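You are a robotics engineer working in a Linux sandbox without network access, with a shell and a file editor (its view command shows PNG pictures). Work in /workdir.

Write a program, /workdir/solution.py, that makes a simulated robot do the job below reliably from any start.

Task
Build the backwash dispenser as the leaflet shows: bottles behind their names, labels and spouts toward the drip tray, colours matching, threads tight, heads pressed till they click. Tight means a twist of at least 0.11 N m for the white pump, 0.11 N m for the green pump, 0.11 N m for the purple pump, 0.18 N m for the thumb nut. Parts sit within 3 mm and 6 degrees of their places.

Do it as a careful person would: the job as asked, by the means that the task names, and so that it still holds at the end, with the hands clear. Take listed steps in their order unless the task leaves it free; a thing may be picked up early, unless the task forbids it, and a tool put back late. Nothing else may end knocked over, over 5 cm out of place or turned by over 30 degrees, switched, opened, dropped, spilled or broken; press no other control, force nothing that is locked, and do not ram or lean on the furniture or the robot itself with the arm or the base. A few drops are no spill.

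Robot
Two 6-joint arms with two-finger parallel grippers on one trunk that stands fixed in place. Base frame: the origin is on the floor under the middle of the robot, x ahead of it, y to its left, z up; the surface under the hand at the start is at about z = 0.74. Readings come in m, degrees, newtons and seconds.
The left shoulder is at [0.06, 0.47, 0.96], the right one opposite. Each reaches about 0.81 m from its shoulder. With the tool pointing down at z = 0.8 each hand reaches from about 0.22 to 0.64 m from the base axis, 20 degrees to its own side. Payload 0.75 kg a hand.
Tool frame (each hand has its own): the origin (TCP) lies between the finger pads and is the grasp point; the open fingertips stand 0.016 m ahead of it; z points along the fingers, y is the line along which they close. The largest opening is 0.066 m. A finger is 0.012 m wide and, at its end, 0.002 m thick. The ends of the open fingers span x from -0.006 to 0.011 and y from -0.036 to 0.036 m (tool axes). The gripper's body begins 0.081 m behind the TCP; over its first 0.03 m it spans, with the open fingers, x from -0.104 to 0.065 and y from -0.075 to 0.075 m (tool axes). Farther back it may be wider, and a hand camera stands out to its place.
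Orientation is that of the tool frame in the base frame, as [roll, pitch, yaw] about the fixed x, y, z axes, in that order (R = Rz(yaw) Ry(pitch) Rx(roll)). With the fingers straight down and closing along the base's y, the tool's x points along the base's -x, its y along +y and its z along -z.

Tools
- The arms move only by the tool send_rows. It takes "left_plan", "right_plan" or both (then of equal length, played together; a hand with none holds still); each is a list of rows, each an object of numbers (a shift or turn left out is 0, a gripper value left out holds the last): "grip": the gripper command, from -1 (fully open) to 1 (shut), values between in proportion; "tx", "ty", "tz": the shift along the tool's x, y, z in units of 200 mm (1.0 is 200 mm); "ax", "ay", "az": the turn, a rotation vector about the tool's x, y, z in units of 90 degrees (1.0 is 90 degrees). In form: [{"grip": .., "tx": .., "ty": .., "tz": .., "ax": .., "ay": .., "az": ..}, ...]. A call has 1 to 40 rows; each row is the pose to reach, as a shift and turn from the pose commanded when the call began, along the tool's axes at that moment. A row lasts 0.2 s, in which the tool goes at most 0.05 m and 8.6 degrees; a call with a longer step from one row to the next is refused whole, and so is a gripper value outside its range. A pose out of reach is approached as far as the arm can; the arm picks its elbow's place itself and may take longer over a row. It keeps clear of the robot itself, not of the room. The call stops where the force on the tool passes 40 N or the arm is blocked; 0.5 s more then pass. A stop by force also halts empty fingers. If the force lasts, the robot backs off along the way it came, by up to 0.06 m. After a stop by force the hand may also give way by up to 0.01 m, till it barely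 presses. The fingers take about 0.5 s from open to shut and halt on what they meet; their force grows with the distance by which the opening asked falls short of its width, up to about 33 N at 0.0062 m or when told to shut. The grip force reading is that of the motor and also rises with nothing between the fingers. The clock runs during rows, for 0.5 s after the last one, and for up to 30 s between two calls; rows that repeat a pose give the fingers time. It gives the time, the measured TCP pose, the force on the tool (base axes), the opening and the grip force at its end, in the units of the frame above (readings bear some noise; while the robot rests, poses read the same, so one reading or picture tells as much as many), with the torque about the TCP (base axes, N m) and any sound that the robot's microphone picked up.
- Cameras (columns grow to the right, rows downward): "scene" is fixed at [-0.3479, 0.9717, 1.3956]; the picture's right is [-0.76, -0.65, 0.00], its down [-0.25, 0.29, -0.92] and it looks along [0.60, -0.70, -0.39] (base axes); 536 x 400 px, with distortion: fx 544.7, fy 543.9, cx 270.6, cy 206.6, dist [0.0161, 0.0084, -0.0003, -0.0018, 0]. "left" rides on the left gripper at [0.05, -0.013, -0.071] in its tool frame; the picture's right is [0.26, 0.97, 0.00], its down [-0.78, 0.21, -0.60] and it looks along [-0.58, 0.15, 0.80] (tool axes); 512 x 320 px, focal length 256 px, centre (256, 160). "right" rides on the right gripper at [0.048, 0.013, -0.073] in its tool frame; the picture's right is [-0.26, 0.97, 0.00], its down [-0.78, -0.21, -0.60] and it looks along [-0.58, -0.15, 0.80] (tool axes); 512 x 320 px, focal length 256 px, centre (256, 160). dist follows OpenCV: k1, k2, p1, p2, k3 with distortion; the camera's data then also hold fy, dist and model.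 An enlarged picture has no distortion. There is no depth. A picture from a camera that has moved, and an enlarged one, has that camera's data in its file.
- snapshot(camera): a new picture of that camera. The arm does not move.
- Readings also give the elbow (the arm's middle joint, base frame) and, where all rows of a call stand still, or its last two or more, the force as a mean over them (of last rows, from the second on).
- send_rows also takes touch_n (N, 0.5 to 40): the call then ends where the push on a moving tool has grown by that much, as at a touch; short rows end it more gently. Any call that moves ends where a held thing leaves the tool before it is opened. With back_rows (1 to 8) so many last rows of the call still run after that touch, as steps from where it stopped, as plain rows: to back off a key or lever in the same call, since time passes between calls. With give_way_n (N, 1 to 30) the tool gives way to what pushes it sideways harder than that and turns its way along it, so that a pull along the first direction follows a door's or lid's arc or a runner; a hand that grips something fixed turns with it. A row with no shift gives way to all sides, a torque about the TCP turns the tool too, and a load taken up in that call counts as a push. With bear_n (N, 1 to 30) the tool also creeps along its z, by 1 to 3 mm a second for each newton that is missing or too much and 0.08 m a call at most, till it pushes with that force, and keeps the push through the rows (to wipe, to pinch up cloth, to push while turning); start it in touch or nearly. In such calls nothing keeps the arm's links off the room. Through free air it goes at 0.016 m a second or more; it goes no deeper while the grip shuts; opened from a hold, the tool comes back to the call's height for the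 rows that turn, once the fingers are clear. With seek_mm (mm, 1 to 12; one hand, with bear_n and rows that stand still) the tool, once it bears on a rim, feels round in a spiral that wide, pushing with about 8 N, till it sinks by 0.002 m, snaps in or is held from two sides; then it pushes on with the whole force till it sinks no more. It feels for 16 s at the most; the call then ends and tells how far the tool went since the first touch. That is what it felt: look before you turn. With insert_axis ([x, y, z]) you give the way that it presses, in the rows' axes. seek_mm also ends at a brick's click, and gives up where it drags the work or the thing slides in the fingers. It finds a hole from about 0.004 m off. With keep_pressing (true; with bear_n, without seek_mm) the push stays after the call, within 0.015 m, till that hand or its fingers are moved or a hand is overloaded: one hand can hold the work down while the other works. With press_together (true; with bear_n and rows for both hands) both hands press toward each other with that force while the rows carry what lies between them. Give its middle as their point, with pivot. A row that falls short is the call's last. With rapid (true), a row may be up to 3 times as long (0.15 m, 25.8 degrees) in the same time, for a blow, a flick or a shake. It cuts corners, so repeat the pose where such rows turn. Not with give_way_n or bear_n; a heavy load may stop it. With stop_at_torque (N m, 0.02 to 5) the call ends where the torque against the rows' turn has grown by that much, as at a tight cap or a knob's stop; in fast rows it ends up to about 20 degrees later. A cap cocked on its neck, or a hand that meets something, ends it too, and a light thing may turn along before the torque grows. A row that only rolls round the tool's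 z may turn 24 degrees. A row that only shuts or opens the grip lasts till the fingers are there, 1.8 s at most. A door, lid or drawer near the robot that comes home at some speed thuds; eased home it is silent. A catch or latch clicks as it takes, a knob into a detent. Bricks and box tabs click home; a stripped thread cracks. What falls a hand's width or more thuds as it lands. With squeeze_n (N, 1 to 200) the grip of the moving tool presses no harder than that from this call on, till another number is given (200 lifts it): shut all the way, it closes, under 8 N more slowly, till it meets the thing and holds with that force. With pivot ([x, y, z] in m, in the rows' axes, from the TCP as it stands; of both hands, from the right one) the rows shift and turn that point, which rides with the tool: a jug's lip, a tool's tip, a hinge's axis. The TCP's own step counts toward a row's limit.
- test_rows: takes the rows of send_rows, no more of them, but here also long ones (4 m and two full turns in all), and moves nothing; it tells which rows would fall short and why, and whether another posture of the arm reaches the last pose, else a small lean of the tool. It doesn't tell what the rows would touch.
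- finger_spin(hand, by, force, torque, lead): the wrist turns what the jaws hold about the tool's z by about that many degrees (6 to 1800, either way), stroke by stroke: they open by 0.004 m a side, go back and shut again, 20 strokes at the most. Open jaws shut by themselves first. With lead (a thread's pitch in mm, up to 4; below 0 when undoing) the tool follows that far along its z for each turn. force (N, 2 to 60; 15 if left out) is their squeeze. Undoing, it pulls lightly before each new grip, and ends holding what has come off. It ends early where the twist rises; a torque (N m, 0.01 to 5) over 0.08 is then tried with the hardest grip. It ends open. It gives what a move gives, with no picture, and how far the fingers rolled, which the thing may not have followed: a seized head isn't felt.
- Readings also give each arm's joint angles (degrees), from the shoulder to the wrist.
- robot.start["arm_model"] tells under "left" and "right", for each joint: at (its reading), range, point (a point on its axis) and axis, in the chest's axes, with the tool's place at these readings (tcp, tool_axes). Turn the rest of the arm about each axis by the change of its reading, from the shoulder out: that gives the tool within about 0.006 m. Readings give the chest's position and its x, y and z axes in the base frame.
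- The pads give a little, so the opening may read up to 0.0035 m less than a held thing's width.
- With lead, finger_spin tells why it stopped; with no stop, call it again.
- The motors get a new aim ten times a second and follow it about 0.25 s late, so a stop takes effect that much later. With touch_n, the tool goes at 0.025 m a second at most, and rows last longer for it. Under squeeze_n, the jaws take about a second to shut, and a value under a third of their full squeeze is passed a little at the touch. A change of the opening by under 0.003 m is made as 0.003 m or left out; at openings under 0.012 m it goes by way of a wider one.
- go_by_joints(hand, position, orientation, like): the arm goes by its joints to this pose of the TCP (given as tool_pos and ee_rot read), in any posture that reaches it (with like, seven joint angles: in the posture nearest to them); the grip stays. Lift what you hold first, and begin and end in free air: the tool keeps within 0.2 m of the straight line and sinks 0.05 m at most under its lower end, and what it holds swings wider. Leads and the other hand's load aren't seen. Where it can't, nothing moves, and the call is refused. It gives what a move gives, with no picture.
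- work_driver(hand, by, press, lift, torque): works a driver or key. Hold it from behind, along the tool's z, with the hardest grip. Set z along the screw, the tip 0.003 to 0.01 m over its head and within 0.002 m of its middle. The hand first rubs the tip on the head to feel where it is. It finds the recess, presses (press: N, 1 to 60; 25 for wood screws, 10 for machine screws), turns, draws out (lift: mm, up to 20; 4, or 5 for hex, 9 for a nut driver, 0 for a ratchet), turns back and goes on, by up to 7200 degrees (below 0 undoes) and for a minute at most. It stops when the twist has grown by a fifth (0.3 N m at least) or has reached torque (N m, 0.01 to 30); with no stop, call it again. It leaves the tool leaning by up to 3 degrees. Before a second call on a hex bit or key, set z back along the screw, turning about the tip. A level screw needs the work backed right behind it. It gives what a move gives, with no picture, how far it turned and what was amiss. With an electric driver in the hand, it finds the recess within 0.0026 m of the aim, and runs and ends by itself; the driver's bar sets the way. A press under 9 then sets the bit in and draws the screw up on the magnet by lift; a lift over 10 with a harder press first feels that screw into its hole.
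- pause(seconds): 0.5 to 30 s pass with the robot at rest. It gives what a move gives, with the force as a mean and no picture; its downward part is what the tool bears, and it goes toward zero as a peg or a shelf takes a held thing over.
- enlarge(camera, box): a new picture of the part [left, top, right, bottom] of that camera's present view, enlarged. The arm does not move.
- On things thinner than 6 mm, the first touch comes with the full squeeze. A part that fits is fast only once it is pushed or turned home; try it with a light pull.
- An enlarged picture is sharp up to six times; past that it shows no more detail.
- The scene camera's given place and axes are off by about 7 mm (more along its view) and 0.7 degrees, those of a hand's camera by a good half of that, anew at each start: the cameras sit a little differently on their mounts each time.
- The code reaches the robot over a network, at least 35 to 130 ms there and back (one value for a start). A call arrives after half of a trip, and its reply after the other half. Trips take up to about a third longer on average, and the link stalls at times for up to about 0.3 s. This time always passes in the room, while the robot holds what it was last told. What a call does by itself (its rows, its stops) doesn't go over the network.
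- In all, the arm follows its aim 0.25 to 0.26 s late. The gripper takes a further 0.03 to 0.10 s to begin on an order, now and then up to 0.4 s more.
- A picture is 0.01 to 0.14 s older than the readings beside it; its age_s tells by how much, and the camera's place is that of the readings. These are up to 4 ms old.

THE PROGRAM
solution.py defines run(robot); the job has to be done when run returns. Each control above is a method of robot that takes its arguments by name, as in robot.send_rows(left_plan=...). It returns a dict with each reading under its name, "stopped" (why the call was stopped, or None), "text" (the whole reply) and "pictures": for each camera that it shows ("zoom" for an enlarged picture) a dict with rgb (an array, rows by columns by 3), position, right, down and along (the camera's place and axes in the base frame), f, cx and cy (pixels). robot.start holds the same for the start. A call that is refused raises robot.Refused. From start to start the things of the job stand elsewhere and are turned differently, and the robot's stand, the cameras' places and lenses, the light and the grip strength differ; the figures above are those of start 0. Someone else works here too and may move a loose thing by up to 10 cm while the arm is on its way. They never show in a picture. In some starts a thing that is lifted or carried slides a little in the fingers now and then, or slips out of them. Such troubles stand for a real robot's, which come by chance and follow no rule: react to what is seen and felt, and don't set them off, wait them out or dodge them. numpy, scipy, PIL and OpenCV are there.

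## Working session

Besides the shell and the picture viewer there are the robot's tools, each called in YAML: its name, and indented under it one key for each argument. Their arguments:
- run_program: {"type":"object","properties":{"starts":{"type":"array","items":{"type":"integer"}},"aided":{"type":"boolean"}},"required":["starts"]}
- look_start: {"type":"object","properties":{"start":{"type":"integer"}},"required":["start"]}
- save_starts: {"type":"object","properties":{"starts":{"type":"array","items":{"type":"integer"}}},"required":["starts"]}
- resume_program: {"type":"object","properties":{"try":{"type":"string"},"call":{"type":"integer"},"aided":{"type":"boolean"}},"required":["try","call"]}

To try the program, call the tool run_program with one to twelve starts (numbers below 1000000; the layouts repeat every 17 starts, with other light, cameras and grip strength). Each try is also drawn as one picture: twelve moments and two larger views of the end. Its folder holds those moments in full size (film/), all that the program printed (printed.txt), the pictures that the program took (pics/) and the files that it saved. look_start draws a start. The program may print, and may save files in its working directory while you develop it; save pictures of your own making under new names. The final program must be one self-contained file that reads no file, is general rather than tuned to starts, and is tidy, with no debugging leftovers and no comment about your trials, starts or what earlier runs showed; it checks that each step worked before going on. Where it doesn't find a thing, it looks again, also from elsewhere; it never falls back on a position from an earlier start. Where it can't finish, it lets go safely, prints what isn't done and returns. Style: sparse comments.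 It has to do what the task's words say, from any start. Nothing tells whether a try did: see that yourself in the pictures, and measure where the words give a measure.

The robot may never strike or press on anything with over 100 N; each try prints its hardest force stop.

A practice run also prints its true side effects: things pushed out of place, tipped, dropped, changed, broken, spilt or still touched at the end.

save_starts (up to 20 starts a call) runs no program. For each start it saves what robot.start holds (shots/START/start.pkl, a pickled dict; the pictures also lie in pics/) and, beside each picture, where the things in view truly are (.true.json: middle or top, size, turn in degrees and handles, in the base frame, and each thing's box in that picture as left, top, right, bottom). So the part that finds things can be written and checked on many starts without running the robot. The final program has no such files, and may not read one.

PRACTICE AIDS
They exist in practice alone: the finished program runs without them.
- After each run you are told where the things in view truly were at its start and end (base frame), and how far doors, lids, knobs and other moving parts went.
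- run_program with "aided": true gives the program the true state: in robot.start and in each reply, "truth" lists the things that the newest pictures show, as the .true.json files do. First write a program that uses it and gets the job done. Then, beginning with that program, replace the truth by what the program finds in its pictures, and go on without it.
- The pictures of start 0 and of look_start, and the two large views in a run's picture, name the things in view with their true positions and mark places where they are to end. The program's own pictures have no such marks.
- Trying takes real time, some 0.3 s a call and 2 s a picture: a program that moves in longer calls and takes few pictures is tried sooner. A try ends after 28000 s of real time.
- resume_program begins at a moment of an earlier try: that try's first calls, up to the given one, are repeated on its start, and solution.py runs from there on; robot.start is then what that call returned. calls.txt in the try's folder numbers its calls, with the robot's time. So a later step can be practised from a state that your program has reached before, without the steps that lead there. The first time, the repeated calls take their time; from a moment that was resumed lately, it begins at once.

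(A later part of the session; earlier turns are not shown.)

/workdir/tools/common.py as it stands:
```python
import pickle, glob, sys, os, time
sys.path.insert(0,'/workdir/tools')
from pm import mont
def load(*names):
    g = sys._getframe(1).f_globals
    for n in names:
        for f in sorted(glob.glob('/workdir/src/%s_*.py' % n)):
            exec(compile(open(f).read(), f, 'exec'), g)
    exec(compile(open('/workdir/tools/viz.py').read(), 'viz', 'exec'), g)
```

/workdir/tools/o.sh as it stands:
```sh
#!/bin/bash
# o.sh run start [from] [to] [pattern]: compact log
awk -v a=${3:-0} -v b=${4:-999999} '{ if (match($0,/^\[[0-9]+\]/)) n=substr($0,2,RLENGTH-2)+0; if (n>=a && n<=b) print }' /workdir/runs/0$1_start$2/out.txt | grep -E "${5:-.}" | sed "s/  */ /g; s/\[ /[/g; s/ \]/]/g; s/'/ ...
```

run_program:
  starts: [103,114,118,105,108,109,115,104,116]
  aided: true

```text
start 103: the program ran to its end; ended at 2656 s after 1717 calls; force stops 0; side effects: none; picture: runs/033_start103/film.png
truly, at the start (base frame, m): shampoo refill bottle middle [0.517, 0.447, 0.802], turned -103.0 degrees; conditioner refill bottle middle [0.425, 0.418, 0.802], turned -135.0 degrees; toner refill bottle middle [0.468, 0.328, 0.802], turned -51.0 degrees; locking bar middle [0.606, 0.432, 0.758], turned -86.0 degrees; drip tray middle [0.444, -0.038, 0.749], turned -86.0 degrees; drip grid middle [0.394, 0.212, 0.755], turned -84.0 degrees; white pump middle [0.421, -0.258, 0.752], turned -41.0 degrees; white pump head middle [0.587, -0.234, 0.749], turned -75.0 degrees; green pump middle [0.442, 0.061, 0.761], turned -6.0 degrees; green pump head middle [0.568, -0.397, 0.749], turned 81.0 degrees; purple pump middle [0.741, -0.227, 0.759], turned -81.0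 degrees; purple pump head middle [0.596, -0.179, 0.749], turned -99.0 degrees; thumb nut middle [0.469, -0.178, 0.748], turned 158.0 degrees; thumb nut middle [0.47, -0.368, 0.748], turned -144.0 degrees
truly, at the end (base frame, m): shampoo refill bottle middle [0.577, 0.175, 0.814], turned -83.0 degrees; conditioner refill bottle middle [0.587, 0.106, 0.814], turned -82.0 degrees; toner refill bottle middle [0.596, 0.036, 0.814], turned -84.0 degrees; locking bar middle [0.587, 0.105, 0.852], turned -82.0 degrees; drip tray middle [0.525, 0.097, 0.761], turned -82.0 degrees; drip grid middle [0.526, 0.097, 0.771], turned -82.0 degrees; white pump middle [0.577, 0.175, 0.833], turned -162.0 degrees; white pump head middle [0.561, 0.172, 0.902], turned -82.0 degrees; green pump middle [0.587, 0.106, 0.833], turned 80.0 degrees; green pump head middle [0.57, 0.104, 0.901], turned -82.0 degrees; purple pump middle [0.596, 0.036, 0.833], turned -146.0 degrees; purple pump head middle [0.579, 0.034, 0.901], turned -83.0 degrees; thumb nut middle [0.569, 0.233, 0.864], turned 146.0 degrees; thumb nut middle [0.603, -0.021, 0.864], turned -72.0 degrees

start 114: the program ran to its end; ended at 1873 s after 1090 calls; force stops 0; side effects: bw rack was pushed out of place; bw pump toner is still touched; picture: runs/033_start114/film.png
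truly, at the start (base frame, m): shampoo refill bottle middle [0.462, 0.378, 0.802], turned -104.0 degrees; conditioner refill bottle middle [0.516, 0.477, 0.802], turned -122.0 degrees; toner refill bottle middle [0.551, 0.308, 0.802], turned 114.0 degrees; locking bar middle [0.644, 0.402, 0.758], turned -78.0 degrees; drip tray middle [0.429, -0.061, 0.749], turned -68.0 degrees; drip grid middle [0.428, 0.167, 0.755], turned -86.0 degrees; white pump middle [0.381, -0.292, 0.756], turned 6.0 degrees; white pump head middle [0.582, -0.215, 0.749], turned -78.0 degrees; green pump middle [0.408, -0.354, 0.752], turned 37.0 degrees; green pump head middle [0.567, -0.336, 0.749], turned 78.0 degrees; purple pump middle [0.748, -0.24, 0.755], turned 124.0 degrees; purple pump head middle [0.553, -0.123, 0.749], turned -128.0 degrees; thumb nut middle [0.431, -0.204, 0.748], turned 116.0 degrees; thumb nut middle [0.628, -0.262, 0.748], turned 75.0 degrees; dispenser stand middle [0.582, 0.085, 0.804], turned -85.0 degrees
truly, at the end (base frame, m): shampoo refill bottle middle [0.577, 0.153, 0.814], turned -85.0 degrees; conditioner refill bottle middle [0.583, 0.083, 0.814], turned -87.0 degrees; toner refill bottle middle [0.588, 0.014, 0.814], turned -85.0 degrees; locking bar middle [0.582, 0.083, 0.852], turned -85.0 degrees; drip tray middle [0.522, 0.078, 0.761], turned -85.0 degrees; drip grid middle [0.523, 0.078, 0.771], turned -85.0 degrees; white pump middle [0.381, -0.292, 0.756], turned 6.0 degrees; white pump head middle [0.582, -0.215, 0.749], turned -78.0 degrees; green pump middle [0.583, 0.083, 0.833], turned 172.0 degrees; green pump head middle [0.567, -0.336, 0.749], turned 78.0 degrees; purple pump middle [0.752, -0.23, 0.816], turned 73.0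 degrees; purple pump head middle [0.553, -0.123, 0.749], turned -128.0 degrees; thumb nut middle [0.572, 0.211, 0.864], turned 101.0 degrees; thumb nut middle [0.593, -0.044, 0.864], turned 51.0 degrees; pump holder middle [0.703, -0.11, 0.796], turned -87.0 degrees; dispenser stand middle [0.546, 0.08, 0.804], turned -85.0 degrees
RuntimeError: too many troubles

start 118: the program ran to its end; ended at 2262 s after 1451 calls; force stops 0; side effects: none; picture: runs/033_start118/film.png
truly, at the start (base frame, m): shampoo refill bottle middle [0.347, 0.208, 0.802], turned -76.0 degrees; conditioner refill bottle middle [0.438, 0.409, 0.802], turned 89.0 degrees; toner refill bottle middle [0.446, 0.221, 0.802], turned 128.0 degrees; locking bar middle [0.582, 0.355, 0.758], turned -91.0 degrees; drip tray middle [0.341, -0.14, 0.749], turned -101.0 degrees; drip grid middle [0.362, 0.411, 0.755], turned -94.0 degrees; white pump middle [0.354, -0.334, 0.752], turned -7.0 degrees; white pump head middle [0.51, -0.348, 0.749], turned -125.0 degrees; green pump middle [0.688, -0.222, 0.752], turned -71.0 degrees; green pump head middle [0.561, -0.465, 0.749], turned -68.0 degrees; purple pump middle [0.468, -0.465, 0.753], turned -3.0 degrees; purple pump head middle [0.475, -0.265, 0.749], turned -65.0 degrees; thumb nut middle [0.396, 0.03, 0.748], turned -4.0 degrees; thumb nut middle [0.375, -0.494, 0.748], turned -66.0 degrees; pump holder middle [0.601, -0.302, 0.796], turned -92.0 degrees; dispenser stand middle [0.523, 0.013, 0.804], turned -90.0 degrees
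truly, at the end (base frame, m): shampoo refill bottle middle [0.558, 0.084, 0.814], turned -89.0 degrees; conditioner refill bottle middle [0.559, 0.013, 0.814], turned -91.0 degrees; toner refill bottle middle [0.56, -0.057, 0.814], turned -90.0 degrees; locking bar middle [0.559, 0.014, 0.852], turned -89.0 degrees; drip tray middle [0.499, 0.013, 0.761], turned -89.0 degrees; drip grid middle [0.499, 0.012, 0.771], turned -90.0 degrees; white pump middle [0.558, 0.084, 0.833], turned 178.0 degrees; white pump head middle [0.541, 0.084, 0.902], turned -90.0 degrees; green pump middle [0.559, 0.013, 0.833], turned 19.0 degrees; green pump head middle [0.543, 0.013, 0.901], turned -90.0 degrees; purple pump middle [0.56, -0.057, 0.833], turned -170.0 degrees; purple pump head middle [0.544, -0.057, 0.901], turned -89.0 degrees; thumb nut middle [0.558, 0.141, 0.864], turned -22.0 degrees; thumb nut middle [0.56, -0.115, 0.864], turned -126.0 degrees

start 105: the program ran to its end; ended at 2427 s after 1622 calls; force stops 0; side effects: none; picture: runs/033_start105/film.png
truly, at the start (base frame, m): shampoo refill bottle middle [0.472, 0.312, 0.802], turned -81.0 degrees; conditioner refill bottle middle [0.392, 0.343, 0.802], turned 121.0 degrees; toner refill bottle middle [0.409, 0.141, 0.802], turned -81.0 degrees; locking bar middle [0.576, 0.283, 0.758], turned -97.0 degrees; drip tray middle [0.391, -0.148, 0.749], turned -92.0 degrees; drip grid middle [0.285, -0.088, 0.755], turned 85.0 degrees; white pump middle [0.601, -0.5, 0.752], turned 1.0 degrees; white pump head middle [0.342, -0.295, 0.749], turned -98.0 degrees; green pump middle [0.339, -0.456, 0.752], turned -64.0 degrees; green pump head middle [0.465, -0.398, 0.749],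 turned -89.0 degrees; purple pump middle [0.276, -0.436, 0.755], turned 69.0 degrees; purple pump head middle [0.459, -0.288, 0.749], turned 60.0 degrees; thumb nut middle [0.269, -0.384, 0.748], turned -100.0 degrees; thumb nut middle [0.528, -0.492, 0.748], turned 112.0 degrees; pump holder middle [0.57, -0.333, 0.796], turned -93.0 degrees; dispenser stand middle [0.529, -0.031, 0.804], turned -93.0 degrees
truly, at the end (base frame, m): shampoo refill bottle middle [0.568, 0.037, 0.814], turned -94.0 degrees; conditioner refill bottle middle [0.565, -0.032, 0.814], turned -93.0 degrees; toner refill bottle middle [0.562, -0.103, 0.814], turned -94.0 degrees; locking bar middle [0.565, -0.031, 0.852], turned -92.0 degrees; drip tray middle [0.505, -0.029, 0.761], turned -93.0 degrees; drip grid middle [0.505, -0.029, 0.771], turned 87.0 degrees; white pump middle [0.568, 0.037, 0.833], turned 168.0 degrees; white pump head middle [0.552, 0.038, 0.901], turned -93.0 degrees; green pump middle [0.565, -0.032, 0.833], turned -123.0 degrees; green pump head middle [0.548, -0.031, 0.901], turned -93.0 degrees; purple pump middle [0.562, -0.103, 0.833], turned -174.0 degrees; purple pump head middle [0.545, -0.102, 0.901], turned -93.0 degrees; thumb nut middle [0.559, -0.16, 0.864], turned 172.0 degrees; thumb nut middle [0.571, 0.095, 0.864], turned 93.0 degrees; pump holder middle [0.57, -0.333, 0.796], turned -93.0 degrees

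start 108: the program ran to its end; ended at 2042 s after 1151 calls; force stops 8, the hardest at 44 N; side effects: bw rack was pushed out of place; picture: runs/033_start108/film.png
truly, at the start (base frame, m): shampoo refill bottle middle [0.397, 0.31, 0.802], turned -16.0 degrees; conditioner refill bottle middle [0.382, 0.476, 0.802], turned -67.0 degrees; toner refill bottle middle [0.386, 0.165, 0.802], turned -58.0 degrees; locking bar middle [0.523, 0.305, 0.758], turned -93.0 degrees; drip tray middle [0.302, -0.173, 0.749], turned -93.0 degrees; drip grid middle [0.277, 0.076, 0.755], turned 101.0 degrees; white pump middle [0.704, -0.206, 0.752], turned 103.0 degrees; white pump head middle [0.412, -0.359, 0.749], turned -86.0 degrees; green pump middle [0.533, -0.289, 0.759], turned 87.0 degrees; green pump head middle [0.41, -0.41, 0.749], turned -90.0 degrees; purple pump middle [0.331, -0.396, 0.755], turned 116.0 degrees; purple pump head middle [0.386, -0.287, 0.749], turned -25.0 degrees; thumb nut middle [0.284, -0.423, 0.748], turned 30.0 degrees; thumb nut middle [0.368, -0.081, 0.748], turned 38.0 degrees; dispenser stand middle [0.484, -0.035, 0.804], turned -89.0 degrees; pump holder middle [0.497, -0.334, 0.796], turned -89.0 degrees
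truly, at the end (base frame, m): shampoo refill bottle middle [0.517, 0.035, 0.814], turned -89.0 degrees; toner refill bottle middle [0.522, -0.105, 0.814], turned -89.0 degrees; locking bar middle [0.52, -0.035, 0.852], turned -89.0 degrees; drip tray middle [0.459, -0.037, 0.761], turned -89.0 degrees; drip grid middle [0.459, -0.037, 0.771], turned 91.0 degrees; white pump middle [0.295, -0.072, 0.755], turned 81.0 degrees; white pump head middle [0.35, -0.366, 0.749], turned 151.0 degrees; green pump middle [0.533, -0.205, 0.762], turned -176.0 degrees; green pump head middle [0.379, -0.469, 0.749], turned -179.0 degrees; purple pump middle [0.316, 0.036, 0.755], turned 118.0 degrees; purple pump head middle [0.302, -0.245, 0.749], turned 1.0 degrees; thumb nut middle [0.517, 0.093, 0.864], turned -17.0 degrees; thumb nut middle [0.523, -0.163, 0.864], turned 26.0 degrees; bar rest middle [0.523, 0.305, 0.747], turned -93.0 degrees; pump holder middle [0.558, -0.233, 0.796], turned 1.0 degrees

start 109: the program ran to its end; ended at 2202 s after 1425 calls; force stops 0; side effects: none; picture: runs/033_start109/film.png
truly, at the start (base frame, m): shampoo refill bottle middle [0.472, 0.359, 0.802], turned -94.0 degrees; conditioner refill bottle middle [0.458, 0.473, 0.802], turned 22.0 degrees; toner refill bottle middle [0.5, 0.222, 0.802], turned 165.0 degrees; locking bar middle [0.594, 0.351, 0.758], turned -91.0 degrees; drip tray middle [0.351, -0.156, 0.749], turned -72.0 degrees; drip grid middle [0.358, 0.304, 0.755], turned -101.0 degrees; white pump middle [0.292, -0.336, 0.755], turned 98.0 degrees; white pump head middle [0.372, -0.308, 0.749], turned -72.0 degrees; green pump middle [0.294, -0.016, 0.751], turned -40.0 degrees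; green pump head middle [0.406, -0.491, 0.749], turned 61.0 degrees; purple pump middle [0.695, -0.298, 0.752], turned -53.0 degrees; purple pump head middle [0.473, -0.268, 0.749], turned -26.0 degrees; thumb nut middle [0.375, -0.017, 0.748], turned 152.0 degrees; thumb nut middle [0.446, -0.412, 0.748], turned -159.0 degrees; dispenser stand middle [0.532, 0.004, 0.804], turned -91.0 degrees; bar rest middle [0.594, 0.351, 0.747], turned -91.0 degrees
truly, at the end (base frame, m): shampoo refill bottle middle [0.527, 0.078, 0.814], turned -85.0 degrees; conditioner refill bottle middle [0.533, 0.008, 0.814], turned -86.0 degrees; toner refill bottle middle [0.539, -0.062, 0.814], turned -87.0 degrees; locking bar middle [0.532, 0.009, 0.852], turned -85.0 degrees; drip tray middle [0.472, 0.002, 0.761], turned -86.0 degrees; drip grid middle [0.472, 0.001, 0.771], turned 94.0 degrees; white pump middle [0.527, 0.078, 0.833], turned -145.0 degrees; white pump head middle [0.511, 0.076, 0.902], turned -85.0 degrees; green pump middle [0.533, 0.008, 0.833], turned -104.0 degrees; green pump head middle [0.517, 0.007, 0.901], turned -85.0 degrees; purple pump middle [0.539, -0.062, 0.833], turned 62.0 degrees; purple pump head middle [0.522, -0.063, 0.901], turned -86.0 degrees; thumb nut middle [0.543, -0.12, 0.864], turned 143.0 degrees; thumb nut middle [0.522, 0.135, 0.864], turned -162.0 degrees

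start 115: the program ran to its end; ended at 2424 s after 1639 calls; force stops 0; side effects: none; picture: runs/033_start115/film.png
truly, at the start (base frame, m): shampoo refill bottle middle [0.453, 0.391, 0.802], turned 158.0 degrees; conditioner refill bottle middle [0.353, 0.499, 0.802], turned 16.0 degrees; toner refill bottle middle [0.452, 0.268, 0.802], turned -102.0 degrees; locking bar middle [0.562, 0.413, 0.758], turned -88.0 degrees; drip tray middle [0.355, 0.003, 0.749], turned -83.0 degrees; drip grid middle [0.343, 0.267, 0.755], turned 68.0 degrees; white pump middle [0.62, -0.375, 0.752], turned -100.0 degrees; white pump head middle [0.502, -0.228, 0.749], turned -105.0 degrees; green pump middle [0.335, -0.095, 0.76], turned 162.0 degrees; green pump head middle [0.536, -0.413, 0.749], turned 167.0 degrees; purple pump middle [0.411, -0.102, 0.755], turned -18.0 degrees; purple pump head middle [0.488, -0.165, 0.749], turned -80.0 degrees; thumb nut middle [0.378, -0.237, 0.748], turned -46.0 degrees; thumb nut middle [0.7, -0.139, 0.748], turned -100.0 degrees; dispenser stand middle [0.536, 0.069, 0.804], turned -87.0 degrees
truly, at the end (base frame, m): shampoo refill bottle middle [0.569, 0.139, 0.814], turned -89.0 degrees; conditioner refill bottle middle [0.571, 0.07, 0.814], turned -89.0 degrees; toner refill bottle middle [0.574, 0.0, 0.814], turned -90.0 degrees; locking bar middle [0.572, 0.07, 0.852], turned -88.0 degrees; drip tray middle [0.51, 0.067, 0.761], turned -88.0 degrees; drip grid middle [0.511, 0.066, 0.771], turned 92.0 degrees; white pump middle [0.569, 0.139, 0.833], turned -110.0 degrees; white pump head middle [0.552, 0.139, 0.901], turned -88.0 degrees; green pump middle [0.571, 0.07, 0.833], turned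 -151.0 degrees; green pump head middle [0.555, 0.069, 0.901], turned -87.0 degrees; purple pump middle [0.574, 0.0, 0.833], turned 40.0 degrees; purple pump head middle [0.558, -0.001, 0.901], turned -87.0 degrees; thumb nut middle [0.577, -0.058, 0.864], turned -48.0 degrees; thumb nut middle [0.566, 0.198, 0.864], turned -118.0 degrees

start 104: the program ran to its end; ended at 2480 s after 1604 calls; force stops 0; side effects: none; picture: runs/033_start104/film.png
truly, at the start (base frame, m): shampoo refill bottle middle [0.517, 0.334, 0.802], turned -85.0 degrees; conditioner refill bottle middle [0.525, 0.501, 0.802], turned -10.0 degrees; toner refill bottle middle [0.532, 0.232, 0.802], turned -130.0 degrees; locking bar middle [0.648, 0.342, 0.758], turned -93.0 degrees; drip tray middle [0.433, -0.097, 0.749], turned 82.0 degrees; drip grid middle [0.371, 0.336, 0.755], turned 88.0 degrees; white pump middle [0.41, -0.349, 0.752], turned 175.0 degrees; white pump head middle [0.497, -0.28, 0.749], turned -78.0 degrees; green pump middle [0.383, -0.25, 0.752], turned 148.0 degrees; green pump head middle [0.495, -0.416, 0.749], turned 27.0 degrees; purple pump middle [0.645, -0.273, 0.756], turned -93.0 degrees; purple pump head middle [0.533, -0.194, 0.749], turned 54.0 degrees; thumb nut middle [0.358, -0.361, 0.748], turned 86.0 degrees; thumb nut middle [0.345, -0.423, 0.748], turned 5.0 degrees; pump holder middle [0.613, -0.282, 0.796], turned -93.0 degrees; dispenser stand middle [0.574, 0.021, 0.804], turned -93.0 degrees
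truly, at the end (base frame, m): shampoo refill bottle middle [0.566, 0.104, 0.814], turned -81.0 degrees; conditioner refill bottle middle [0.578, 0.035, 0.814], turned -81.0 degrees; toner refill bottle middle [0.59, -0.034, 0.814], turned -81.0 degrees; locking bar middle [0.578, 0.034, 0.852], turned -80.0 degrees; drip tray middle [0.519, 0.024, 0.761], turned 100.0 degrees; drip grid middle [0.519, 0.023, 0.771], turned 100.0 degrees; white pump middle [0.566, 0.104, 0.833], turned 151.0 degrees; white pump head middle [0.55, 0.101, 0.901], turned -81.0 degrees; green pump middle [0.578, 0.035, 0.833], turned -163.0 degrees; green pump head middle [0.562, 0.032, 0.901], turned -80.0 degrees; purple pump middle [0.59, -0.034, 0.833], turned -170.0 degrees; purple pump head middle [0.574, -0.037, 0.901], turned -80.0 degrees; thumb nut middle [0.6, -0.091, 0.864], turned 42.0 degrees; thumb nut middle [0.556, 0.161, 0.864], turned 36.0 degrees

start 116: the program ran to its end; ended at 815 s after 572 calls; force stops 0; side effects: bw rack was pushed out of place; bw nut is still touched; picture: runs/033_start116/film.png
truly, at the start (base frame, m): shampoo refill bottle middle [0.449, 0.366, 0.802], turned -69.0 degrees; conditioner refill bottle middle [0.437, 0.468, 0.802], turned -97.0 degrees; toner refill bottle middle [0.479, 0.244, 0.802], turned -99.0 degrees; locking bar middle [0.584, 0.379, 0.758], turned -74.0 degrees; drip tray middle [0.419, -0.142, 0.749], turned -102.0 degrees; drip grid middle [0.34, 0.192, 0.755], turned 118.0 degrees; white pump middle [0.477, -0.366, 0.755], turned 39.0 degrees; white pump head middle [0.543, -0.268, 0.749], turned 44.0 degrees; green pump middle [0.53, -0.455, 0.755], turned -132.0 degrees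; green pump head middle [0.577, -0.374, 0.749], turned -94.0 degrees; purple pump middle [0.62, -0.455, 0.755], turned -164.0 degrees; purple pump head middle [0.533, -0.174, 0.749], turned 117.0 degrees; thumb nut middle [0.392, -0.392, 0.748], turned 132.0 degrees; thumb nut middle [0.731, -0.295, 0.748], turned 17.0 degrees; dispenser stand middle [0.565, 0.016, 0.804], turned -84.0 degrees; pump holder middle [0.652, -0.276, 0.796], turned -84.0 degrees
truly, at the end (base frame, m): shampoo refill bottle middle [0.559, 0.085, 0.814], turned -83.0 degrees; conditioner refill bottle middle [0.567, 0.016, 0.814], turned -84.0 degrees; toner refill bottle middle [0.574, -0.053, 0.814], turned -84.0 degrees; locking bar middle [0.567, 0.016, 0.852], turned -84.0 degrees; drip tray middle [0.505, 0.009, 0.761], turned -84.0 degrees; drip grid middle [0.506, 0.01, 0.771], turned -84.0 degrees; white pump middle [0.477, -0.366, 0.755], turned 39.0 degrees; white pump head middle [0.543, -0.268, 0.749], turned 44.0 degrees; green pump middle [0.53, -0.455, 0.755], turned -132.0 degrees; green pump head middle [0.577, -0.374, 0.749], turned -94.0 degrees; purple pump middle [0.409, -0.246, 0.755], turned 172.0 degrees; purple pump head middle [0.435, -0.166, 0.749], turned -174.0 degrees; thumb nut middle [0.559, -0.119, 0.883], turned 177.0 degrees; thumb nut middle [0.553, 0.143, 0.87], turned -56.0 degrees; dispenser stand middle [0.531, 0.012, 0.804], turned -84.0 degrees; leaflet middle [0.862, -0.055, 0.873], turned -82.0 degrees
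RuntimeError: too many troubles
```

```bash
cd /workdir && for s in 103 114 118 105 108 109 115 104 116; do echo "== $s"; W=170 tools/o.sh 33 $s 0 99999 "PRINT| < |Error|end:|left the tool|thud|force"; done
```

```text
== 103
[1717] end: real 2935 s, cpu 246 s, clock 2656.3
== 114
[1082] PRINT Trouble: the right arm finds no free way.
[1082] route < travel < go < put_down < lay_down < bring < install < persist
[1084] PRINT Trouble: the right arm finds no free way.
[1084] route < travel < go < put_down < lay_down < free_hand < persist
[1084] PRINT Trouble: the right arm finds no free way.
[1084] route < travel < go < view < recheck < inspect < fetch < bring < install < persist
[1086] PRINT Trouble: the right arm finds no free way.
[1086] route < travel < go < put_down < lay_down < free_hand < persist
[1086] PRINT Trouble: the right arm finds no free way.
[1086] route < travel < go < view < recheck < inspect < fetch < bring < install < persist
[1088] PRINT Trouble: the right arm finds no free way.
[1088] route < travel < go < put_down < lay_down < free_hand < persist
[1088] PRINT Trouble: the right arm finds no free way.
[1088] route < travel < go < view < recheck < inspect < fetch < bring < install < persist
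[1090] PRINT Trouble: the right arm finds no free way.
[1090] route < travel < go < put_down < lay_down < free_hand < persist
 if D.troubles > D.most: raise RuntimeError(too many troubles)
RuntimeError: too many troubles
[1090] end: real 2100 s, cpu 178 s, clock None
== 118
[1451] end: real 2575 s, cpu 171 s, clock 2262.1
== 105
[245] PRINT Trouble: the grid does not sit right.
[245] install < persist
[1622] end: real 2768 s, cpu 218 s, clock 2427.2
== 108
[712] * send_rows stopped in row 9 (right hand): the force on the tool passed its limit at 40 N (the reading None
[733] * send_rows stopped in row 4 (right hand): the force on the tool passed its limit at 40 N (the reading None
[734] * send_rows stopped in row 2 (right hand): the force on the tool passed its limit at 40 N (the reading None
[758] * send_rows stopped in row 7 (right hand): the force on the tool passed its limit at 40 N (the reading None
[759] PRINT Trouble: the white pump cannot be picked up.
[759] fetch < set_aside < uncover < fetch < bring < install < persist
[796] * send_rows stopped in row 8 (right hand): the force on the tool passed its limit at 40 N (the reading None
[826] * send_rows stopped in row 7 (right hand): the force on the tool passed its limit at 40 N (the reading None
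[844] * send_rows stopped in row 1 (right hand): the force on the tool passed its limit at 44 N (the reading None
[897] * send_rows stopped in row 25 (right hand): the force on the tool passed its limit at 44 N (the readin None
[897] PRINT Trouble: the right arm was stopped on its way: stopped in row 25 (right hand): the force on the tool passed its limit at 44 N (the readings are from after the
[897] travel < go < take < fetch < bring < install < persist
[1065] PRINT Trouble: the green pump cannot be picked up.
[1065] fetch < bring < install < persist
[1145] PRINT Trouble: the right arm was stopped on its way: stopped in row 7 (right hand): the arm was blocked (hand on something outside); the commanded pose is now the 
[1145] travel < go < view < recheck < inspect < fetch < bring < install < persist
[1147] PRINT Not done: fitting the green pump, and the steps after it.
[1151] end: real 1965 s, cpu 344 s, clock 2042.2
== 109
[1425] end: real 2494 s, cpu 175 s, clock 2201.9
== 115
[327] PRINT Trouble: the grid does not sit right.
[327] install < persist
[1639] end: real 2664 s, cpu 204 s, clock 2424.4
== 104
[1177] * send_rows stopped in row 9 (right hand): the held thing left the tool; the commanded pose is now the None
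[1177] PRINT Trouble: the white pump slipped out.
[1177] send < follow < slide < lift < fetch < bring < install < persist
[1604] end: real 2801 s, cpu 242 s, clock 2480.4
== 116
[572] PRINT Trouble: the right arm was stopped on its way: out of reach.
[572] travel < go < install < persist
[572] PRINT Trouble: the right arm cannot get there.
[572] slide < lift < free_hand < persist
[572] PRINT Trouble: the nut is out of reach.
[572] in_the_way < uncover < fetch < bring < install < persist
[572] PRINT Trouble: the right arm cannot get there.
[572] slide < lift < free_hand < persist
[572] PRINT Trouble: the nut is out of reach.
[572] in_the_way < uncover < fetch < bring < install < persist
[572] PRINT Trouble: the right arm cannot get there.
[572] slide < lift < free_hand < persist
[572] PRINT Trouble: the nut is out of reach.
[572] in_the_way < uncover < fetch < bring < install < persist
[572] PRINT Trouble: the right arm cannot get there.
[572] slide < lift < free_hand < persist
 if D.troubles > D.most: raise RuntimeError(too many troubles)
RuntimeError: too many troubles
[572] end: real 697 s, cpu 103 s, clock 815.4
```

```bash
cd /workdir && W=230 tools/o.sh 33 116 545 572 | head -30; cat tools/c.py; python tools/c.py 33 116 564 572
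```

```text
[545] sink False [-0.2 0.1 4.8 -0. -0.3 -0.8] [-8.6 5. 12.1]
[551] sink False [-0.1 0. 4.8 -0.1 -0.3 0.1] [-10.4 5.4 12.6]
[554] measure (0.91 23, [0.64 -0.07 -0.82] mm [-0.22 0.73 0.05] deg, sd, [0.21 0.25 0.31] mm [1.51 1.49 1.94] deg, gap 26.4, ([-10.4, 5.4, 12.6]))
[554] sight [-1.18 0.38 5.97 0.47 0.27 0.15] sc 0.91 F [-10.4 5.4 12.6] err [-0.6 0.2 0.2] tilt 0
[555] stroke -75 None False tz 0.07 went -75 [34.8 128.4 122.] 26.4
[562] sight [-0.87 0.99 5.77 1.42 1.2 -74.6] sc 0.95 F [0. -0.3 -2.1] err [-0.3 0.7 0.] tilt 0
[562] STEP install (nut,) True ([0.553, 0.143, 0.87], [0.862, 0.879], -56.0, 0) clock 793.5 real 683
[562] checkpoint 562
[562] plan ==== nut right cost 1.9 direct grasp [-5.8 4.8 18.] yaw -40.0 tilt 150.0 lean 30/30 q [31. 25. 132. -71. 32. -46.] [41. 45. 60. -24. 52. -135.]
[565] track (True, nut, 0.82 15, [0.83 -1.05 -0.02] mm [0. -0. -0.] deg, [0.09 -0. -0.93] mm [-0.01 0. -0.01] deg)
[567] track (True, nut, 0.91 15, [0.19 0.57 -0.] mm [0. -0. -0.] deg, [0.02 0. -0.24] mm [-0.01 -0. -0.] deg)
[569] take (True, nut, gap 26.6 of 27.0, [1.07 -2.84 0.56] mm [0.56 0.13 0.49] deg)
[571] measure (0.70 14, [9.04 -0.37 -11.67] mm [-0.37 23.91 -0.02] deg, sd, [0.31 0.36 1.17] mm [1.87 2.94 1.96] deg, gap 26.4, ([-0.5, 0.1, -3.4]))
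[572] PRINT Trouble: the right arm was stopped on its way: out of reach.
[572] travel < go < install < persist
[572] PRINT Trouble: the right arm cannot get there.
[572] slide < lift < free_hand < persist
[572] PRINT Trouble: the nut is out of reach.
[572] in_the_way < uncover < fetch < bring < install < persist
[572] PRINT Trouble: the right arm cannot get there.
[572] slide < lift < free_hand < persist
[572] PRINT Trouble: the nut is out of reach.
[572] in_the_way < uncover < fetch < bring < install < persist
[572] PRINT Trouble: the right arm cannot get there.
[572] slide < lift < free_hand < persist
[572] PRINT Trouble: the nut is out of reach.
[572] in_the_way < uncover < fetch < bring < install < persist
[572] PRINT Trouble: the right arm cannot get there.
[572] slide < lift < free_hand < persist
[572] Traceback (most recent call last):
"""c.py run start from to: the calls"""
import pickle,numpy as np,sys
np.set_printoptions(precision=1,suppress=True,linewidth=200)
r,s,a,b=sys.argv[1:5]
L=pickle.load(open('/workdir/runs/0%s_start%s/log.pkl'%(r,s),'rb'))['calls']
for c in L:
    if int(a)<=c['n']<=int(b) and c['cmd']:
        for k,v in c['cmd'].items(): print(c['n'],k[0],*['%s=%s'%(x[-4:],y) for x,y in c['opt'].items()],'q',c['q'][k].round().astype(int),'c-q',v[-1]-c['q'][k],np.array(c[k+'_tool_pos'])*1000,c[k+'_contact_force'],'g%.1f'%(c[k+'_finger_gap']*1000),(c['stopped'] or '')[15:70],c.get('heard') or '')
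564 r plan=19 q [ 36  14 134 -57  37 -58] c-q [ 0.6 -1.1  0.9 -0.8  0.7  0.5] [ 376.8 -363.4  811.2] [3.0, 1.4, -2.0] g65.8  
566 r plan=8 q [ 33  20 134 -65  34 -51] c-q [-0.3 -0.2  0.4 -1.2 -0.7  1.7] [ 382.  -379.2  780. ] [-1.1, 0.0, 1.6] g44.9  
568 r plan=7 q [ 31  25 133 -74  32 -42] c-q [-0.6 -0.2  0.   0.8 -0.7 -1.1] [ 395.4 -383.6  760. ] [-1.6, -0.4, 1.6] g44.9  
569 r plan=1 ze_n=200 q [ 31  25 133 -74  31 -42] c-q [ 0.  -0.2  0.3 -0.  -0.3  0.4] [ 397.3 -383.6  759.8] [-0.2, -0.5, 1.4] g26.6  
570 r plan=10 q [ 30  15 133 -60  35 -60] c-q [ 0.2 -1.3  0.2 -0.1 -0.2  0.6] [ 396.9 -387.5  810.8] [-0.5, 0.1, -3.4] g26.4  
572 r plan=20 q [  37   64   15   -7   97 -147] c-q [-0.7  0.9 -3.5  1.5  1.3 -1.6] [ 555.3 -122.4  891.6] [-2.2, -1.8, -0.5] g26.4  
```

```bash
cd /workdir && W=230 tools/o.sh 33 114 1030 1084 | head -40
```

```text
[1031] stroke -90 0.08 False tz 0.10 went -89 [35.5 0.2 124.5] 33.0
[1034] find_hand ([-0.19 0.24 0.17] mm [0.07 0.03 -0.] deg, bottle 0.87/17 bottle 0.88/16 bar 0.96/33 pump 0.93/25)
[1036] stroke -90 0.08 False tz 0.10 went -89 [35.5 0.2 123.7] 33.099999999999994
[1039] find_hand ([0.17 -0.11 -0.23] mm [-0.04 0. 0.03] deg, bottle 0.89/18 bottle 0.86/15 bar 0.95/33 pump 0.92/25)
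[1041] * send_rows stopped in row 14 (left hand): the torque grew by the amount asked; the commanded pose is None
[1041] stroke -90 0.08 True tz -0.10 went -81 [35.5 0.2 123.] 33.5
[1044] find_hand ([0.05 0.22 0.16] mm [0.17 -0.07 0.07] deg, bottle 0.87/16 bottle 0.92/23 bar 0.96/34 pump 0.92/24)
[1047] stroke -25 None False tz 0.36 went -24 [35.4 0.1 122.2] 32.199999999999996
[1050] find_hand ([0. -0.03 -0.15] mm [-0.07 0.08 -0.05] deg, bottle 0.89/17 bottle 0.90/14 bar 0.96/32 pump 0.92/25)
[1052] stroke -25 None False tz 0.32 went -24 [35.4 0.1 122.2] 32.099999999999994
[1056] STEP screw (green pump,) True ([0.583, 0.083, 0.833], [0.764, 0.903], 172.0, 0) clock 1775.0 real 1972
[1056] checkpoint 1056
[1059] track (True, holder, 0.91 65, [-1.43 -0.76 -0.02] mm [-0. -0.03 -0.31] deg, [0.11 -0. -0.79] mm [-0.01 0.15 -0.] deg)
[1061] track (True, holder, 0.93 46, [-0.16 -0.19 0.01] mm [-0. 0.04 0.07] deg, [-0.05 0.01 0.28] mm [-0.02 -0.14 -0.01] deg)
[1063] take (True, holder, gap 7.8 of 7.4, [-0.31 0.24 0.76] mm [0.08 0.07 0.13] deg)
[1066] haul ([3.05 -4.16 0.22] mm [0.33 -0.47 1.08] deg, ([-1.2, 0. , -1.7]), np.float64(7.8))
[1071] recheck (True, holder, False, [701.7 -110.6 740.] yaw -177.0 tilt 0.0)
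[1071] drag ([701.7 -110.6 740.] yaw -177.0 tilt 0.0, [704.8 -114.3 740.] yaw -175.7 tilt 0.1)
[1074] recheck (True, purple pump, False, [765.9 -258.6 754.8] yaw -71.7 tilt 87.6)
[1074] plan ==== purple pump right cost 13.8 relay grasp [-19.8 -14.8 9.7] yaw -45.0 tilt 90.0 lean 45/45 q [15. 67. 43. 7. 25. -9.] [20. 36. 110. 78. 39. -131.]
[1076] track (True, purple pump, 0.91 49, [0.26 -0.52 -0.63] mm [0.62 -0.58 0.] deg, [-0.03 -0.01 0.45] mm [0. -0. 0.] deg)
[1078] track (True, purple pump, 0.92 43, [0.73 -0.24 0.04] mm [-0.62 0.36 0.] deg, [-0.02 0. 0.21] mm [0. 0. 0.] deg)
[1080] take (True, purple pump, gap 19.0 of 19.4, [0.01 1.42 1.05] mm [-0.02 0.1 0.07] deg)
[1082] measure (0.89 30, [0.46 0.83 0.01] mm [-1.74 -1.31 -0.39] deg, sd, [1.26 0.33 1.01] mm [0.99 4.04 0.71] deg, gap 19.0, ([8.8, 2.4, -2.6]))
[1082] PRINT Trouble: the right arm finds no free way.
[1082] route < travel < go < put_down < lay_down < bring < install < persist
[1084] measure (0.91 29, [0.41 0.49 -0.62] mm [0.5 -0.34 0.18] deg, sd, [1.11 0.35 0.99] mm [0.94 3.86 0.27] deg, gap 19.0, ([8.9, 1.6, -2.7]))
[1084] PRINT Trouble: the right arm finds no free way.
[1084] route < travel < go < put_down < lay_down < free_hand < persist
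[1084] plan None
[1084] PRINT Trouble: the right arm finds no free way.
[1084] route < travel < go < view < recheck < inspect < fetch < bring < install < persist
```

```bash
cd /workdir && W=200 tools/o.sh 33 108 620 800 | grep -v stroke | grep -v find_hand | head -70
```

```text
[648] * send_rows stopped in row 21 (right hand): the torque grew by the amount asked; the commanded pose is None
[663] STEP screw (nut,) True ([0.523, -0.163, 0.864], [0.856, 0.873], 26.0, 0) clock 1044.6 real 1080
[663] checkpoint 663
[663] plan ==== purple pump right cost 1.5 relay grasp [-7.5 0. 15.5] yaw 180.0 tilt 97.5 lean 4/4 q [4. 19. 131. 8. 34. 63.] [58. 51. 66. 4. 63. 119.]
[665] track (True, purple pump, 0.94 32, [0.28 -0.78 -1.27] mm [0.41 -0.41 -0.] deg, [-0.01 0. -0.03] mm [-0. -0. 0.] deg)
[667] track (True, purple pump, 0.88 32, [0.16 0.02 0.05] mm [-0.01 0.79 -0.] deg, [-0.02 -0. 0.01] mm [-0. -0. -0.] deg)
[669] take (True, purple pump, gap 32.5 of 33.4, [1.06 -0.08 -0.88] mm [-0.01 0.06 0.07] deg)
[671] measure (0.89 29, [0.08 -0.11 0.46] mm [0.09 0.31 -0.4] deg, sd, [0.45 0.18 0.6] mm [1.96 0.79 0.5] deg, gap 32.5, ([-0.9, -0.4, -2.4]))
[673] measure (0.88 29, [0.04 -0.02 -0.05] mm [0.01 0.06 0.07] deg, sd, [0.44 0.18 0.6] mm [1.97 0.79 0.49] deg, gap 32.5, ([-3.9, -5. , 0.5]))
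[678] plan ==== purple head right cost 1.4 relay grasp [2.4 -0.4 21.4] yaw 170.0 tilt 172.5 lean 8/8 q [28. 27. 115. 7. 33. -30.] [49. 34. 102. 7. 40. -36.]
[680] track (True, purple head, 0.88 17, [-1.91 2.77 -0.01] mm [-0. 0. 0.83] deg, [-0.03 -0.01 -0.82] mm [-0.01 -0. 0.] deg)
[682] track (True, purple head, 0.93 19, [0.3 0.19 0.01] mm [-0. -0. 0.11] deg, [0.01 -0. 0.59] mm [-0. 0. 0.] deg)
[685] take (True, purple head, gap 24.4 of 25.6, [-0.37 -0.07 -0.34] mm [0.05 0.63 0.31] deg)
[687] measure (0.92 15, [-0.08 -0.12 0.04] mm [0.05 -0.73 0.09] deg, sd, [0.66 0.31 1.] mm [1.63 2.39 0.96] deg, gap 24.4, ([-0.1, -1.1, -2.5]))
[689] measure (0.93 15, [0.01 -0.04 -0.] mm [-0.01 -0. 0.03] deg, sd, [0.6 0.29 0.99] mm [1.58 2.35 0.95] deg, gap 24.4, ([-2.3, -2.6, 0.2]))
[694] plan ==== green head right cost 3.3 relay grasp [2.4 0. 21.4] yaw 180.0 tilt 172.5 lean 8/8 q [9. 25. 120. -2. 30. 13.] [1. 22. 126. -13. 34. 103.]
[696] track (True, green head, 0.87 17, [-2.16 1.28 -0.01] mm [0. -0. 0.49] deg, [-0.02 0. -0.73] mm [0. 0. -0.] deg)
[698] track (True, green head, 0.93 19, [0.29 -0.04 0.01] mm [0. -0. -0.38] deg, [0.02 0. 0.4] mm [0. 0. -0.] deg)
[700] take (True, green head, gap 24.4 of 25.6, [-0.67 -0.23 -0.2] mm [0.16 0.05 -0.11] deg)
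[702] measure (0.92 15, [-1.47 -0.25 0.91] mm [-0.44 -0.82 -0.16] deg, sd, [0.64 0.31 1.07] mm [1.61 2.82 0.9] deg, gap 24.4, ([-0.5, -0.3, -3.4]))
[704] measure (0.59 15, [-1.95 -0.05 2.55] mm [0.06 -23.12 1.24] deg, sd, [0.68 0.34 1.2] mm [1.67 3.09 0.98] deg, gap 24.4, ([2.6, 0.7, -1.6]))
[709] plan ==== white pump right cost 7.1 relay grasp [-21. -13.1 9.7] yaw -50.0 tilt 90.0 lean 41/40 q [23. 59. 56. -29. 31. 31.] [18. 27. 126. 69. 46. -145.]
[711] track (True, white pump, 0.79 14, [0.98 -1.93 -0.39] mm [-0.23 1.12 0.] deg, [0. -0.01 -0.12] mm [0. 0. -0.] deg)
[712] * send_rows stopped in row 9 (right hand): the force on the tool passed its limit at 40 N (the reading None
[713] track (False, white pump, 0.42 4, [1.64 -3.16 -7.83] mm [0.2 -0.77 -0.] deg, [0.06 -0.12 -0.09] mm [0.01 0.01 -0.01] deg)
[715] take (False, white pump, gap 65.8 of 19.4, [-20.86 -7.63 -67.98] mm [-0.02 -2.31 2.15] deg)
[718] recheck (True, white pump, False, [711. -233.4 754.2] yaw -77.9 tilt 81.2)
[718] plan ==== white pump right cost 7.0 relay grasp [-21. -13.1 9.7] yaw -50.0 tilt 90.0 lean 41/40 q [23. 59. 57. -30. 30. 32.] [18. 27. 126. 69. 45. -145.]
[720] track (False, white pump, 0.47 18, [-1.12 -1.8 -0.52] mm [0.27 0.08 -0.] deg, [-0.02 -0.03 0.45] mm [0. -0. -0.] deg)
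[720] take (False, white pump, gap 66.1 of 19.4, [-15.21 -7.89 -64.49] mm [0.04 -1.2 0.61] deg)
[723] recheck (True, white pump, False, [713.4 -232.7 755.8] yaw -77.8 tilt 80.9)
[723] plan ==== white pump right cost 7.2 relay grasp [-21. -13.1 9.7] yaw -50.0 tilt 90.0 lean 41/40 q [23. 59. 56. -29. 31. 30.] [18. 27. 126. 69. 46. -145.]
[725] track (False, white pump, 0.52 23, [-1.76 -10.95 -5.12] mm [1.54 -2.59 0.] deg, [0.01 0.01 0.] mm [-0. 0. 0.] deg)
[725] take (False, white pump, gap 66.1 of 19.4, [-15.36 5.78 -65.92] mm [-1.06 -1.77 0.37] deg)
[728] recheck (True, white pump, False, [711.1 -233.7 754.2] yaw -77.9 tilt 81.2)
[728] plan ==== white pump right cost 7.0 relay grasp [-21. -13.1 9.7] yaw -50.0 tilt 90.0 lean 41/40 q [23. 59. 57. -30. 30. 32.] [18. 27. 126. 70. 45. -145.]
[730] track (True, white pump, 0.74 32, [2.34 3.34 -1.14] mm [-0.76 -0.33 0.] deg, [-0.01 -0. -0.] mm [0. -0. 0.] deg)
[732] track (True, white pump, 0.69 3, [0.71 3.74 1.46] mm [4.94 1.5 0.01] deg, [0.03 0.01 -0.53] mm [-0. 0.01 -0.] deg)
[733] * send_rows stopped in row 4 (right hand): the force on the tool passed its limit at 40 N (the reading None
[734] * send_rows stopped in row 2 (right hand): the force on the tool passed its limit at 40 N (the reading None
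[738] take (False, white pump, gap 66.1 of 19.4, [-21.11 -6.78 -68.12] mm [-0.12 -2.28 0.68] deg)
[742] discover (right, 740, [white pump])
[742] recheck (False, white pump, True, [718.2 -232.8 751.3] yaw -77.5 tilt 82.4)
[747] discover (right, 744, [white pump])
[750] discover (right, 749, [])
[753] recheck (True, white pump, True, [710.9 -231.7 756.] yaw -74.9 tilt 81.1)
[753] plan ==== white pump right cost 7.0 relay grasp [-21. -13.1 9.7] yaw -50.0 tilt 90.0 lean 41/40 q [23. 59. 57. -30. 30. 32.] [18. 27. 126. 69. 46. -146.]
[755] track (True, white pump, 0.67 2, [0.93 -0.93 0.71] mm [0.29 0.5 -0.] deg, [-0. -0. 0.] mm [0. -0. -0.] deg)
[757] track (False, white pump, 0.47 5, [0.6 -1.39 4.11] mm [0.2 -0.47 0.] deg, [-0. 0. 0.] mm [0. -0. 0.] deg)
[758] * send_rows stopped in row 7 (right hand): the force on the tool passed its limit at 40 N (the reading None
[759] take (False, white pump, gap 65.8 of 19.4, [-26.91 3.5 -64.83] mm [-0.95 -3.32 1.27] deg)
[759] PRINT Trouble: the white pump cannot be picked up.
[759] fetch < set_aside < uncover < fetch < bring < install < persist
[759] plan ==== purple head right cost 1.1 relay grasp [3.5 0. 21.] yaw 180.0 tilt 180.0 lean 0/0 q [51. 37. 95. 1. 50. -39.] [47. 32. 105. 1. 45. -43.]
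[761] track (True, purple head, 0.86 19, [0.43 -0.63 -0.02] mm [-0. 0. -1.32] deg, [-0.01 0.01 -1.47] mm [-0. -0. -0.] deg)
[763] track (True, purple head, 0.91 18, [-0.28 0.55 0.02] mm [-0. 0. 0.97] deg, [-0. -0. 1.83] mm [-0.01 -0. -0.] deg)
[765] take (True, purple head, gap 24.4 of 25.6, [0.61 -1.39 0.3] mm [-0.05 -0.13 -0.12] deg)
[767] measure (0.92 16, [0.39 -1. -0.66] mm [0.45 0.87 0.25] deg, sd, [0.65 0.29 0.95] mm [1.57 2.61 0.72] deg, gap 24.4, ([0.1, -0.1, -2.7]))
[769] measure (0.92 16, [-0.29 -0.32 0.62] mm [-0.27 -0.6 0.3] deg, sd, [0.59 0.29 1.04] mm [1.63 2.71 0.78] deg, gap 24.4, ([3. , 2.9, -1.4]))
[774] plan ==== green head right cost 1.4 relay grasp [-3.5 0. 21.] yaw -0.0 tilt 180.0 lean 0/0 q [-3. 22. 125. 1. 34. -93.] [-2. 22. 126. 1. 34. -92.]
[776] track (True, green head, 0.88 22, [-2.66 -0.18 -0.] mm [0. 0. -5.22] deg, [-0.01 -0.01 -0.06] mm [-0. -0. -0.] deg)
[778] track (True, green head, 0.91 22, [-0.32 0.16 0.] mm [0. 0. 0.32] deg, [0. 0. 0.25] mm [-0. 0.01 0.] deg)
[781] take (True, green head, gap 24.4 of 25.6, [-0.75 0.32 0.11] mm [-0.93 0.2 -0.3] deg)
[783] measure (0.89 15, [-0.64 0.33 0.56] mm [-0.24 -0.13 0.26] deg, sd, [0.66 0.32 1.06] mm [1.62 2.6 0.81] deg, gap 24.4, ([-0.7, -0.1, -2.3]))
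[785] measure (0.90 15, [-0.46 -0.04 0.85] mm [-0.08 0.05 0.24] deg, sd, [0.65 0.32 1.06] mm [1.66 2.54 0.8] deg, gap 24.4, ([0.9, -0.3, 0.4]))
[793] recheck (True, white pump, False, [713.1 -233.6 753.6] yaw -80.7 tilt 80.8)
[793] plan ==== white pump right cost 7.3 relay grasp [-21. -13.1 9.7] yaw -50.0 tilt 90.0 lean 40/40 q [23. 60. 55. -29. 32. 31.] [40. 34. 110. 73. 38. -125.]
[795] track (True, white pump, 0.93 14, [1.88 1.51 -0.53] mm [0.85 -0.43 -0.] deg, [-0.03 -0.01 0.37] mm [0. -0.01 -0.] deg)
[796] * send_rows stopped in row 8 (right hand): the force on the tool passed its limit at 40 N (the reading None
[797] track (False, white pump, 0.55 2, [3.06 -5.02 -4.85] mm [0.67 0.72 -0.] deg, [-0.02 -0.02 -0.03] mm [0. -0. -0.] deg)
```

```bash
cd /workdir && W=200 tools/o.sh 33 108 0 200 | head -40; cat tools/w.py; python tools/w.py 2 1.3 1 1 'runs/033_start108/p0071[13]w.pkl' 'runs/033_start108/p00717w.pkl' 'runs/033_start108/p00665w.pkl'
```

```text
[57] discover (right, 43, [bottle, bottle, grid, bar, nut, nut, green head, white pump, white head])
[69] discover (right, 59, [bottle, bottle, grid, bar, nut, white pump])
[78] discover (right, 71, [green bottle, white pump])
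[81] discover (right, 80, [green bottle, white pump])
[84] discover (right, 83, [green bottle])
[87] discover (right, 86, [])
[89] recheck (True, holder, False, [500.2 -332.4 740.] yaw 1.0 tilt 0.1)
[92] recheck (True, purple bottle, False, [388.2 161.7 740.] yaw 32.0 tilt 0.0)
[95] recheck (True, white bottle, False, [398.2 308.7 740.] yaw 75.0 tilt 0.0)
[98] recheck (True, tray, False, [305.7 -175.6 739.9] yaw 177.1 tilt 0.1)
[100] recheck (True, bar, False, [522.7 304.2 754.] yaw -2.8 tilt 0.0)
[103] recheck (True, purple pump, False, [347.6 -421.6 757.1] yaw -58.3 tilt 86.7)
[106] recheck (True, white pump, False, [712.2 -232.4 756.2] yaw -77.8 tilt 81.0)
[106] STEP explore True () clock 135.7 real 114
[106] checkpoint 106
[106] STEP clear_stand True () clock 135.7 real 116
[106] checkpoint 106
[106] plan ==== tray right cost 4.7 direct grasp [0. 6.2 25.7] yaw -90.0 tilt 165.0 lean 15/15 q [44. 24. 123. 26. 26. 116.] [43. 53. 60. 14. 59. 126.]
[108] track (True, tray, 0.96 58, [1.65 -0.34 -0.01] mm [-0.01 0. 0.22] deg, [0.16 0.04 -1.55] mm [-0. 0.01 0.] deg)
[110] track (True, tray, 0.96 59, [0.17 0.29 0.01] mm [0.01 -0. 0.12] deg, [-0.03 0. 0.82] mm [-0.01 0.03 -0.] deg)
[112] take (True, tray, gap 44.7 of 46.0, [-0.16 0.28 -0.05] mm [0.19 -0.09 0.] deg)
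[114] measure (0.97 46, [0.79 -0.01 -2.15] mm [-0.03 0.66 0.15] deg, sd, [2.41 0.24 1.] mm [1.81 0.65 0.5] deg, gap 44.7, ([-0.6, -0.9, -3.2]))
[116] measure (0.95 41, [-3.1 0.05 -0.87] mm [0.13 -0.41 0.03] deg, sd, [2.4 0.25 0.96] mm [1.8 0.55 0.5] deg, gap 44.7, ([-4.9, -4.6, -0.4]))
[118] find_stand (left, 0.92, [1.43 1.61 -1.16] mm [-0.06 -0.19 0.07] deg, [486.1 -36. 740.] yaw 1.7 tilt 0.0)
[121] measure (0.86 191, [4.9 0.04 1.69] mm [0.32 -0.16 0.02] deg, sd, [0.72 0.13 0.25] mm [0.82 0.15 0.23] deg, gap 44.7, ([-4.9, -4.8, 1.1]))
[121] sight [1.52 -0.32 29.12 0.57 -0.73 -0.08] sc 0.85 F [-4.9 -4.8 1.1] err [0.6 0.7 -0.6] tilt 1
[125] measure (0.91 196, [-0.31 -0.01 0.04] mm [-0.15 -0.06 -0.06] deg, sd, [0.69 0.13 0.26] mm [0.83 0.16 0.23] deg, gap 44.7, ([-0.3, 0.5, 0.4]))
[125] sight [-1.78 -0.89 16.94 0.15 0.45 0.13] sc 0.91 F [-0.3 0.5 0.4] err [-0.3 0.3 -0.8] tilt 1
[133] sink True [-0.5 0.6 0.3 -0. -0.2 -0.1] [-1.5 -0.2 2.3]
[133] sink True [-0.5 0.6 0.3 -0. -0.2 -0.1] [-1.5 -0.2 2.3]
[136] measure (0.93 191, [-0.35 -0.11 -0.02] mm [-0.01 -0.2 0.01] deg, sd, [0.65 0.13 0.33] mm [0.94 0.18 0.25] deg, gap 44.7, ([-1.5, -0.2, 2.3]))
[136] sight [0.51 0.28 0.01 0.3 0.09 -0.05] sc 0.93 F [-1.5 -0.2 2.3] err [0.5 0. -0.7] tilt 0
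[143] sight [0.54 1.16 -0.81 0.28 0.22 -0.03] sc 0.96 F [-0.8 0. 0.] err [0.5 -0.8 -1.6] tilt 0
[143] STEP install (tray,) True ([0.459, -0.036, 0.761], [0.752, 0.77], -89.0, 0) clock 173.0 real 150
[143] checkpoint 143
[143] plan ==== grid right cost 0.7 direct grasp [0. -39.8 30.3] yaw 90.0 tilt 170.0 lean 10/10 q [63. 49. 70. 9. 55. 139.] [41. 50. 64. 10. 62. 127.]
[146] track (True, grid, 0.95 54, [0.45 2.77 -0.02] mm [0. -0. 0.09] deg, [0.02 -0. -1.23] mm [0.01 -0. 0.] deg)
[148] track (True, grid, 0.93 49, [0.01 -0.15 0.] mm [-0. 0. -0.06] deg, [-0.01 -0. 0.11] mm [-0. 0. -0.] deg)
[152] take (True, grid, gap 13.0 of 14.0, [1.37 -0.82 -1.19] mm [0.16 0.43 -0.14] deg)
[154] measure (0.90 29, [2.72 -0.86 -2.34] mm [-0.83 0.58 -0.26] deg, sd, [0.48 0.31 0.66] mm [1.33 0.58 0.36] deg, gap 13.0, ([0.5, -0.8, -3.1]))
"""w.py cols scale gamma overlay globs...: montage of dev pictures -> tmp/a.png"""
import sys; sys.path.insert(0,'/workdir/tools')
from common import *; load(*'abcdef')
def read(f):
    p=pickle.load(open(f,'rb')); p['rgb']=cv2.imdecode(p['jpg'],1)[...,::-1]; return p
if __name__=='__main__':
    cols,k,g,over=int(sys.argv[1]),float(sys.argv[2]),float(sys.argv[3]),int(sys.argv[4]); ims=[]
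    for f in [f for a in sys.argv[5:] for f in sorted(glob.glob(a))]:
        p=read(f); pic=Picture(p,Node(p['H']@p['mount']))
        B=[Part(a,T,c) for a,c,T in p['things']] if over else []
        ims.append((f[5:-4],draw(pic,B,[Node(p['H'],None,finger_shape(round(float(p['gap'])),0.8))],k,g)))
    mont(ims,'/workdir/tmp/a.png',cols)
```

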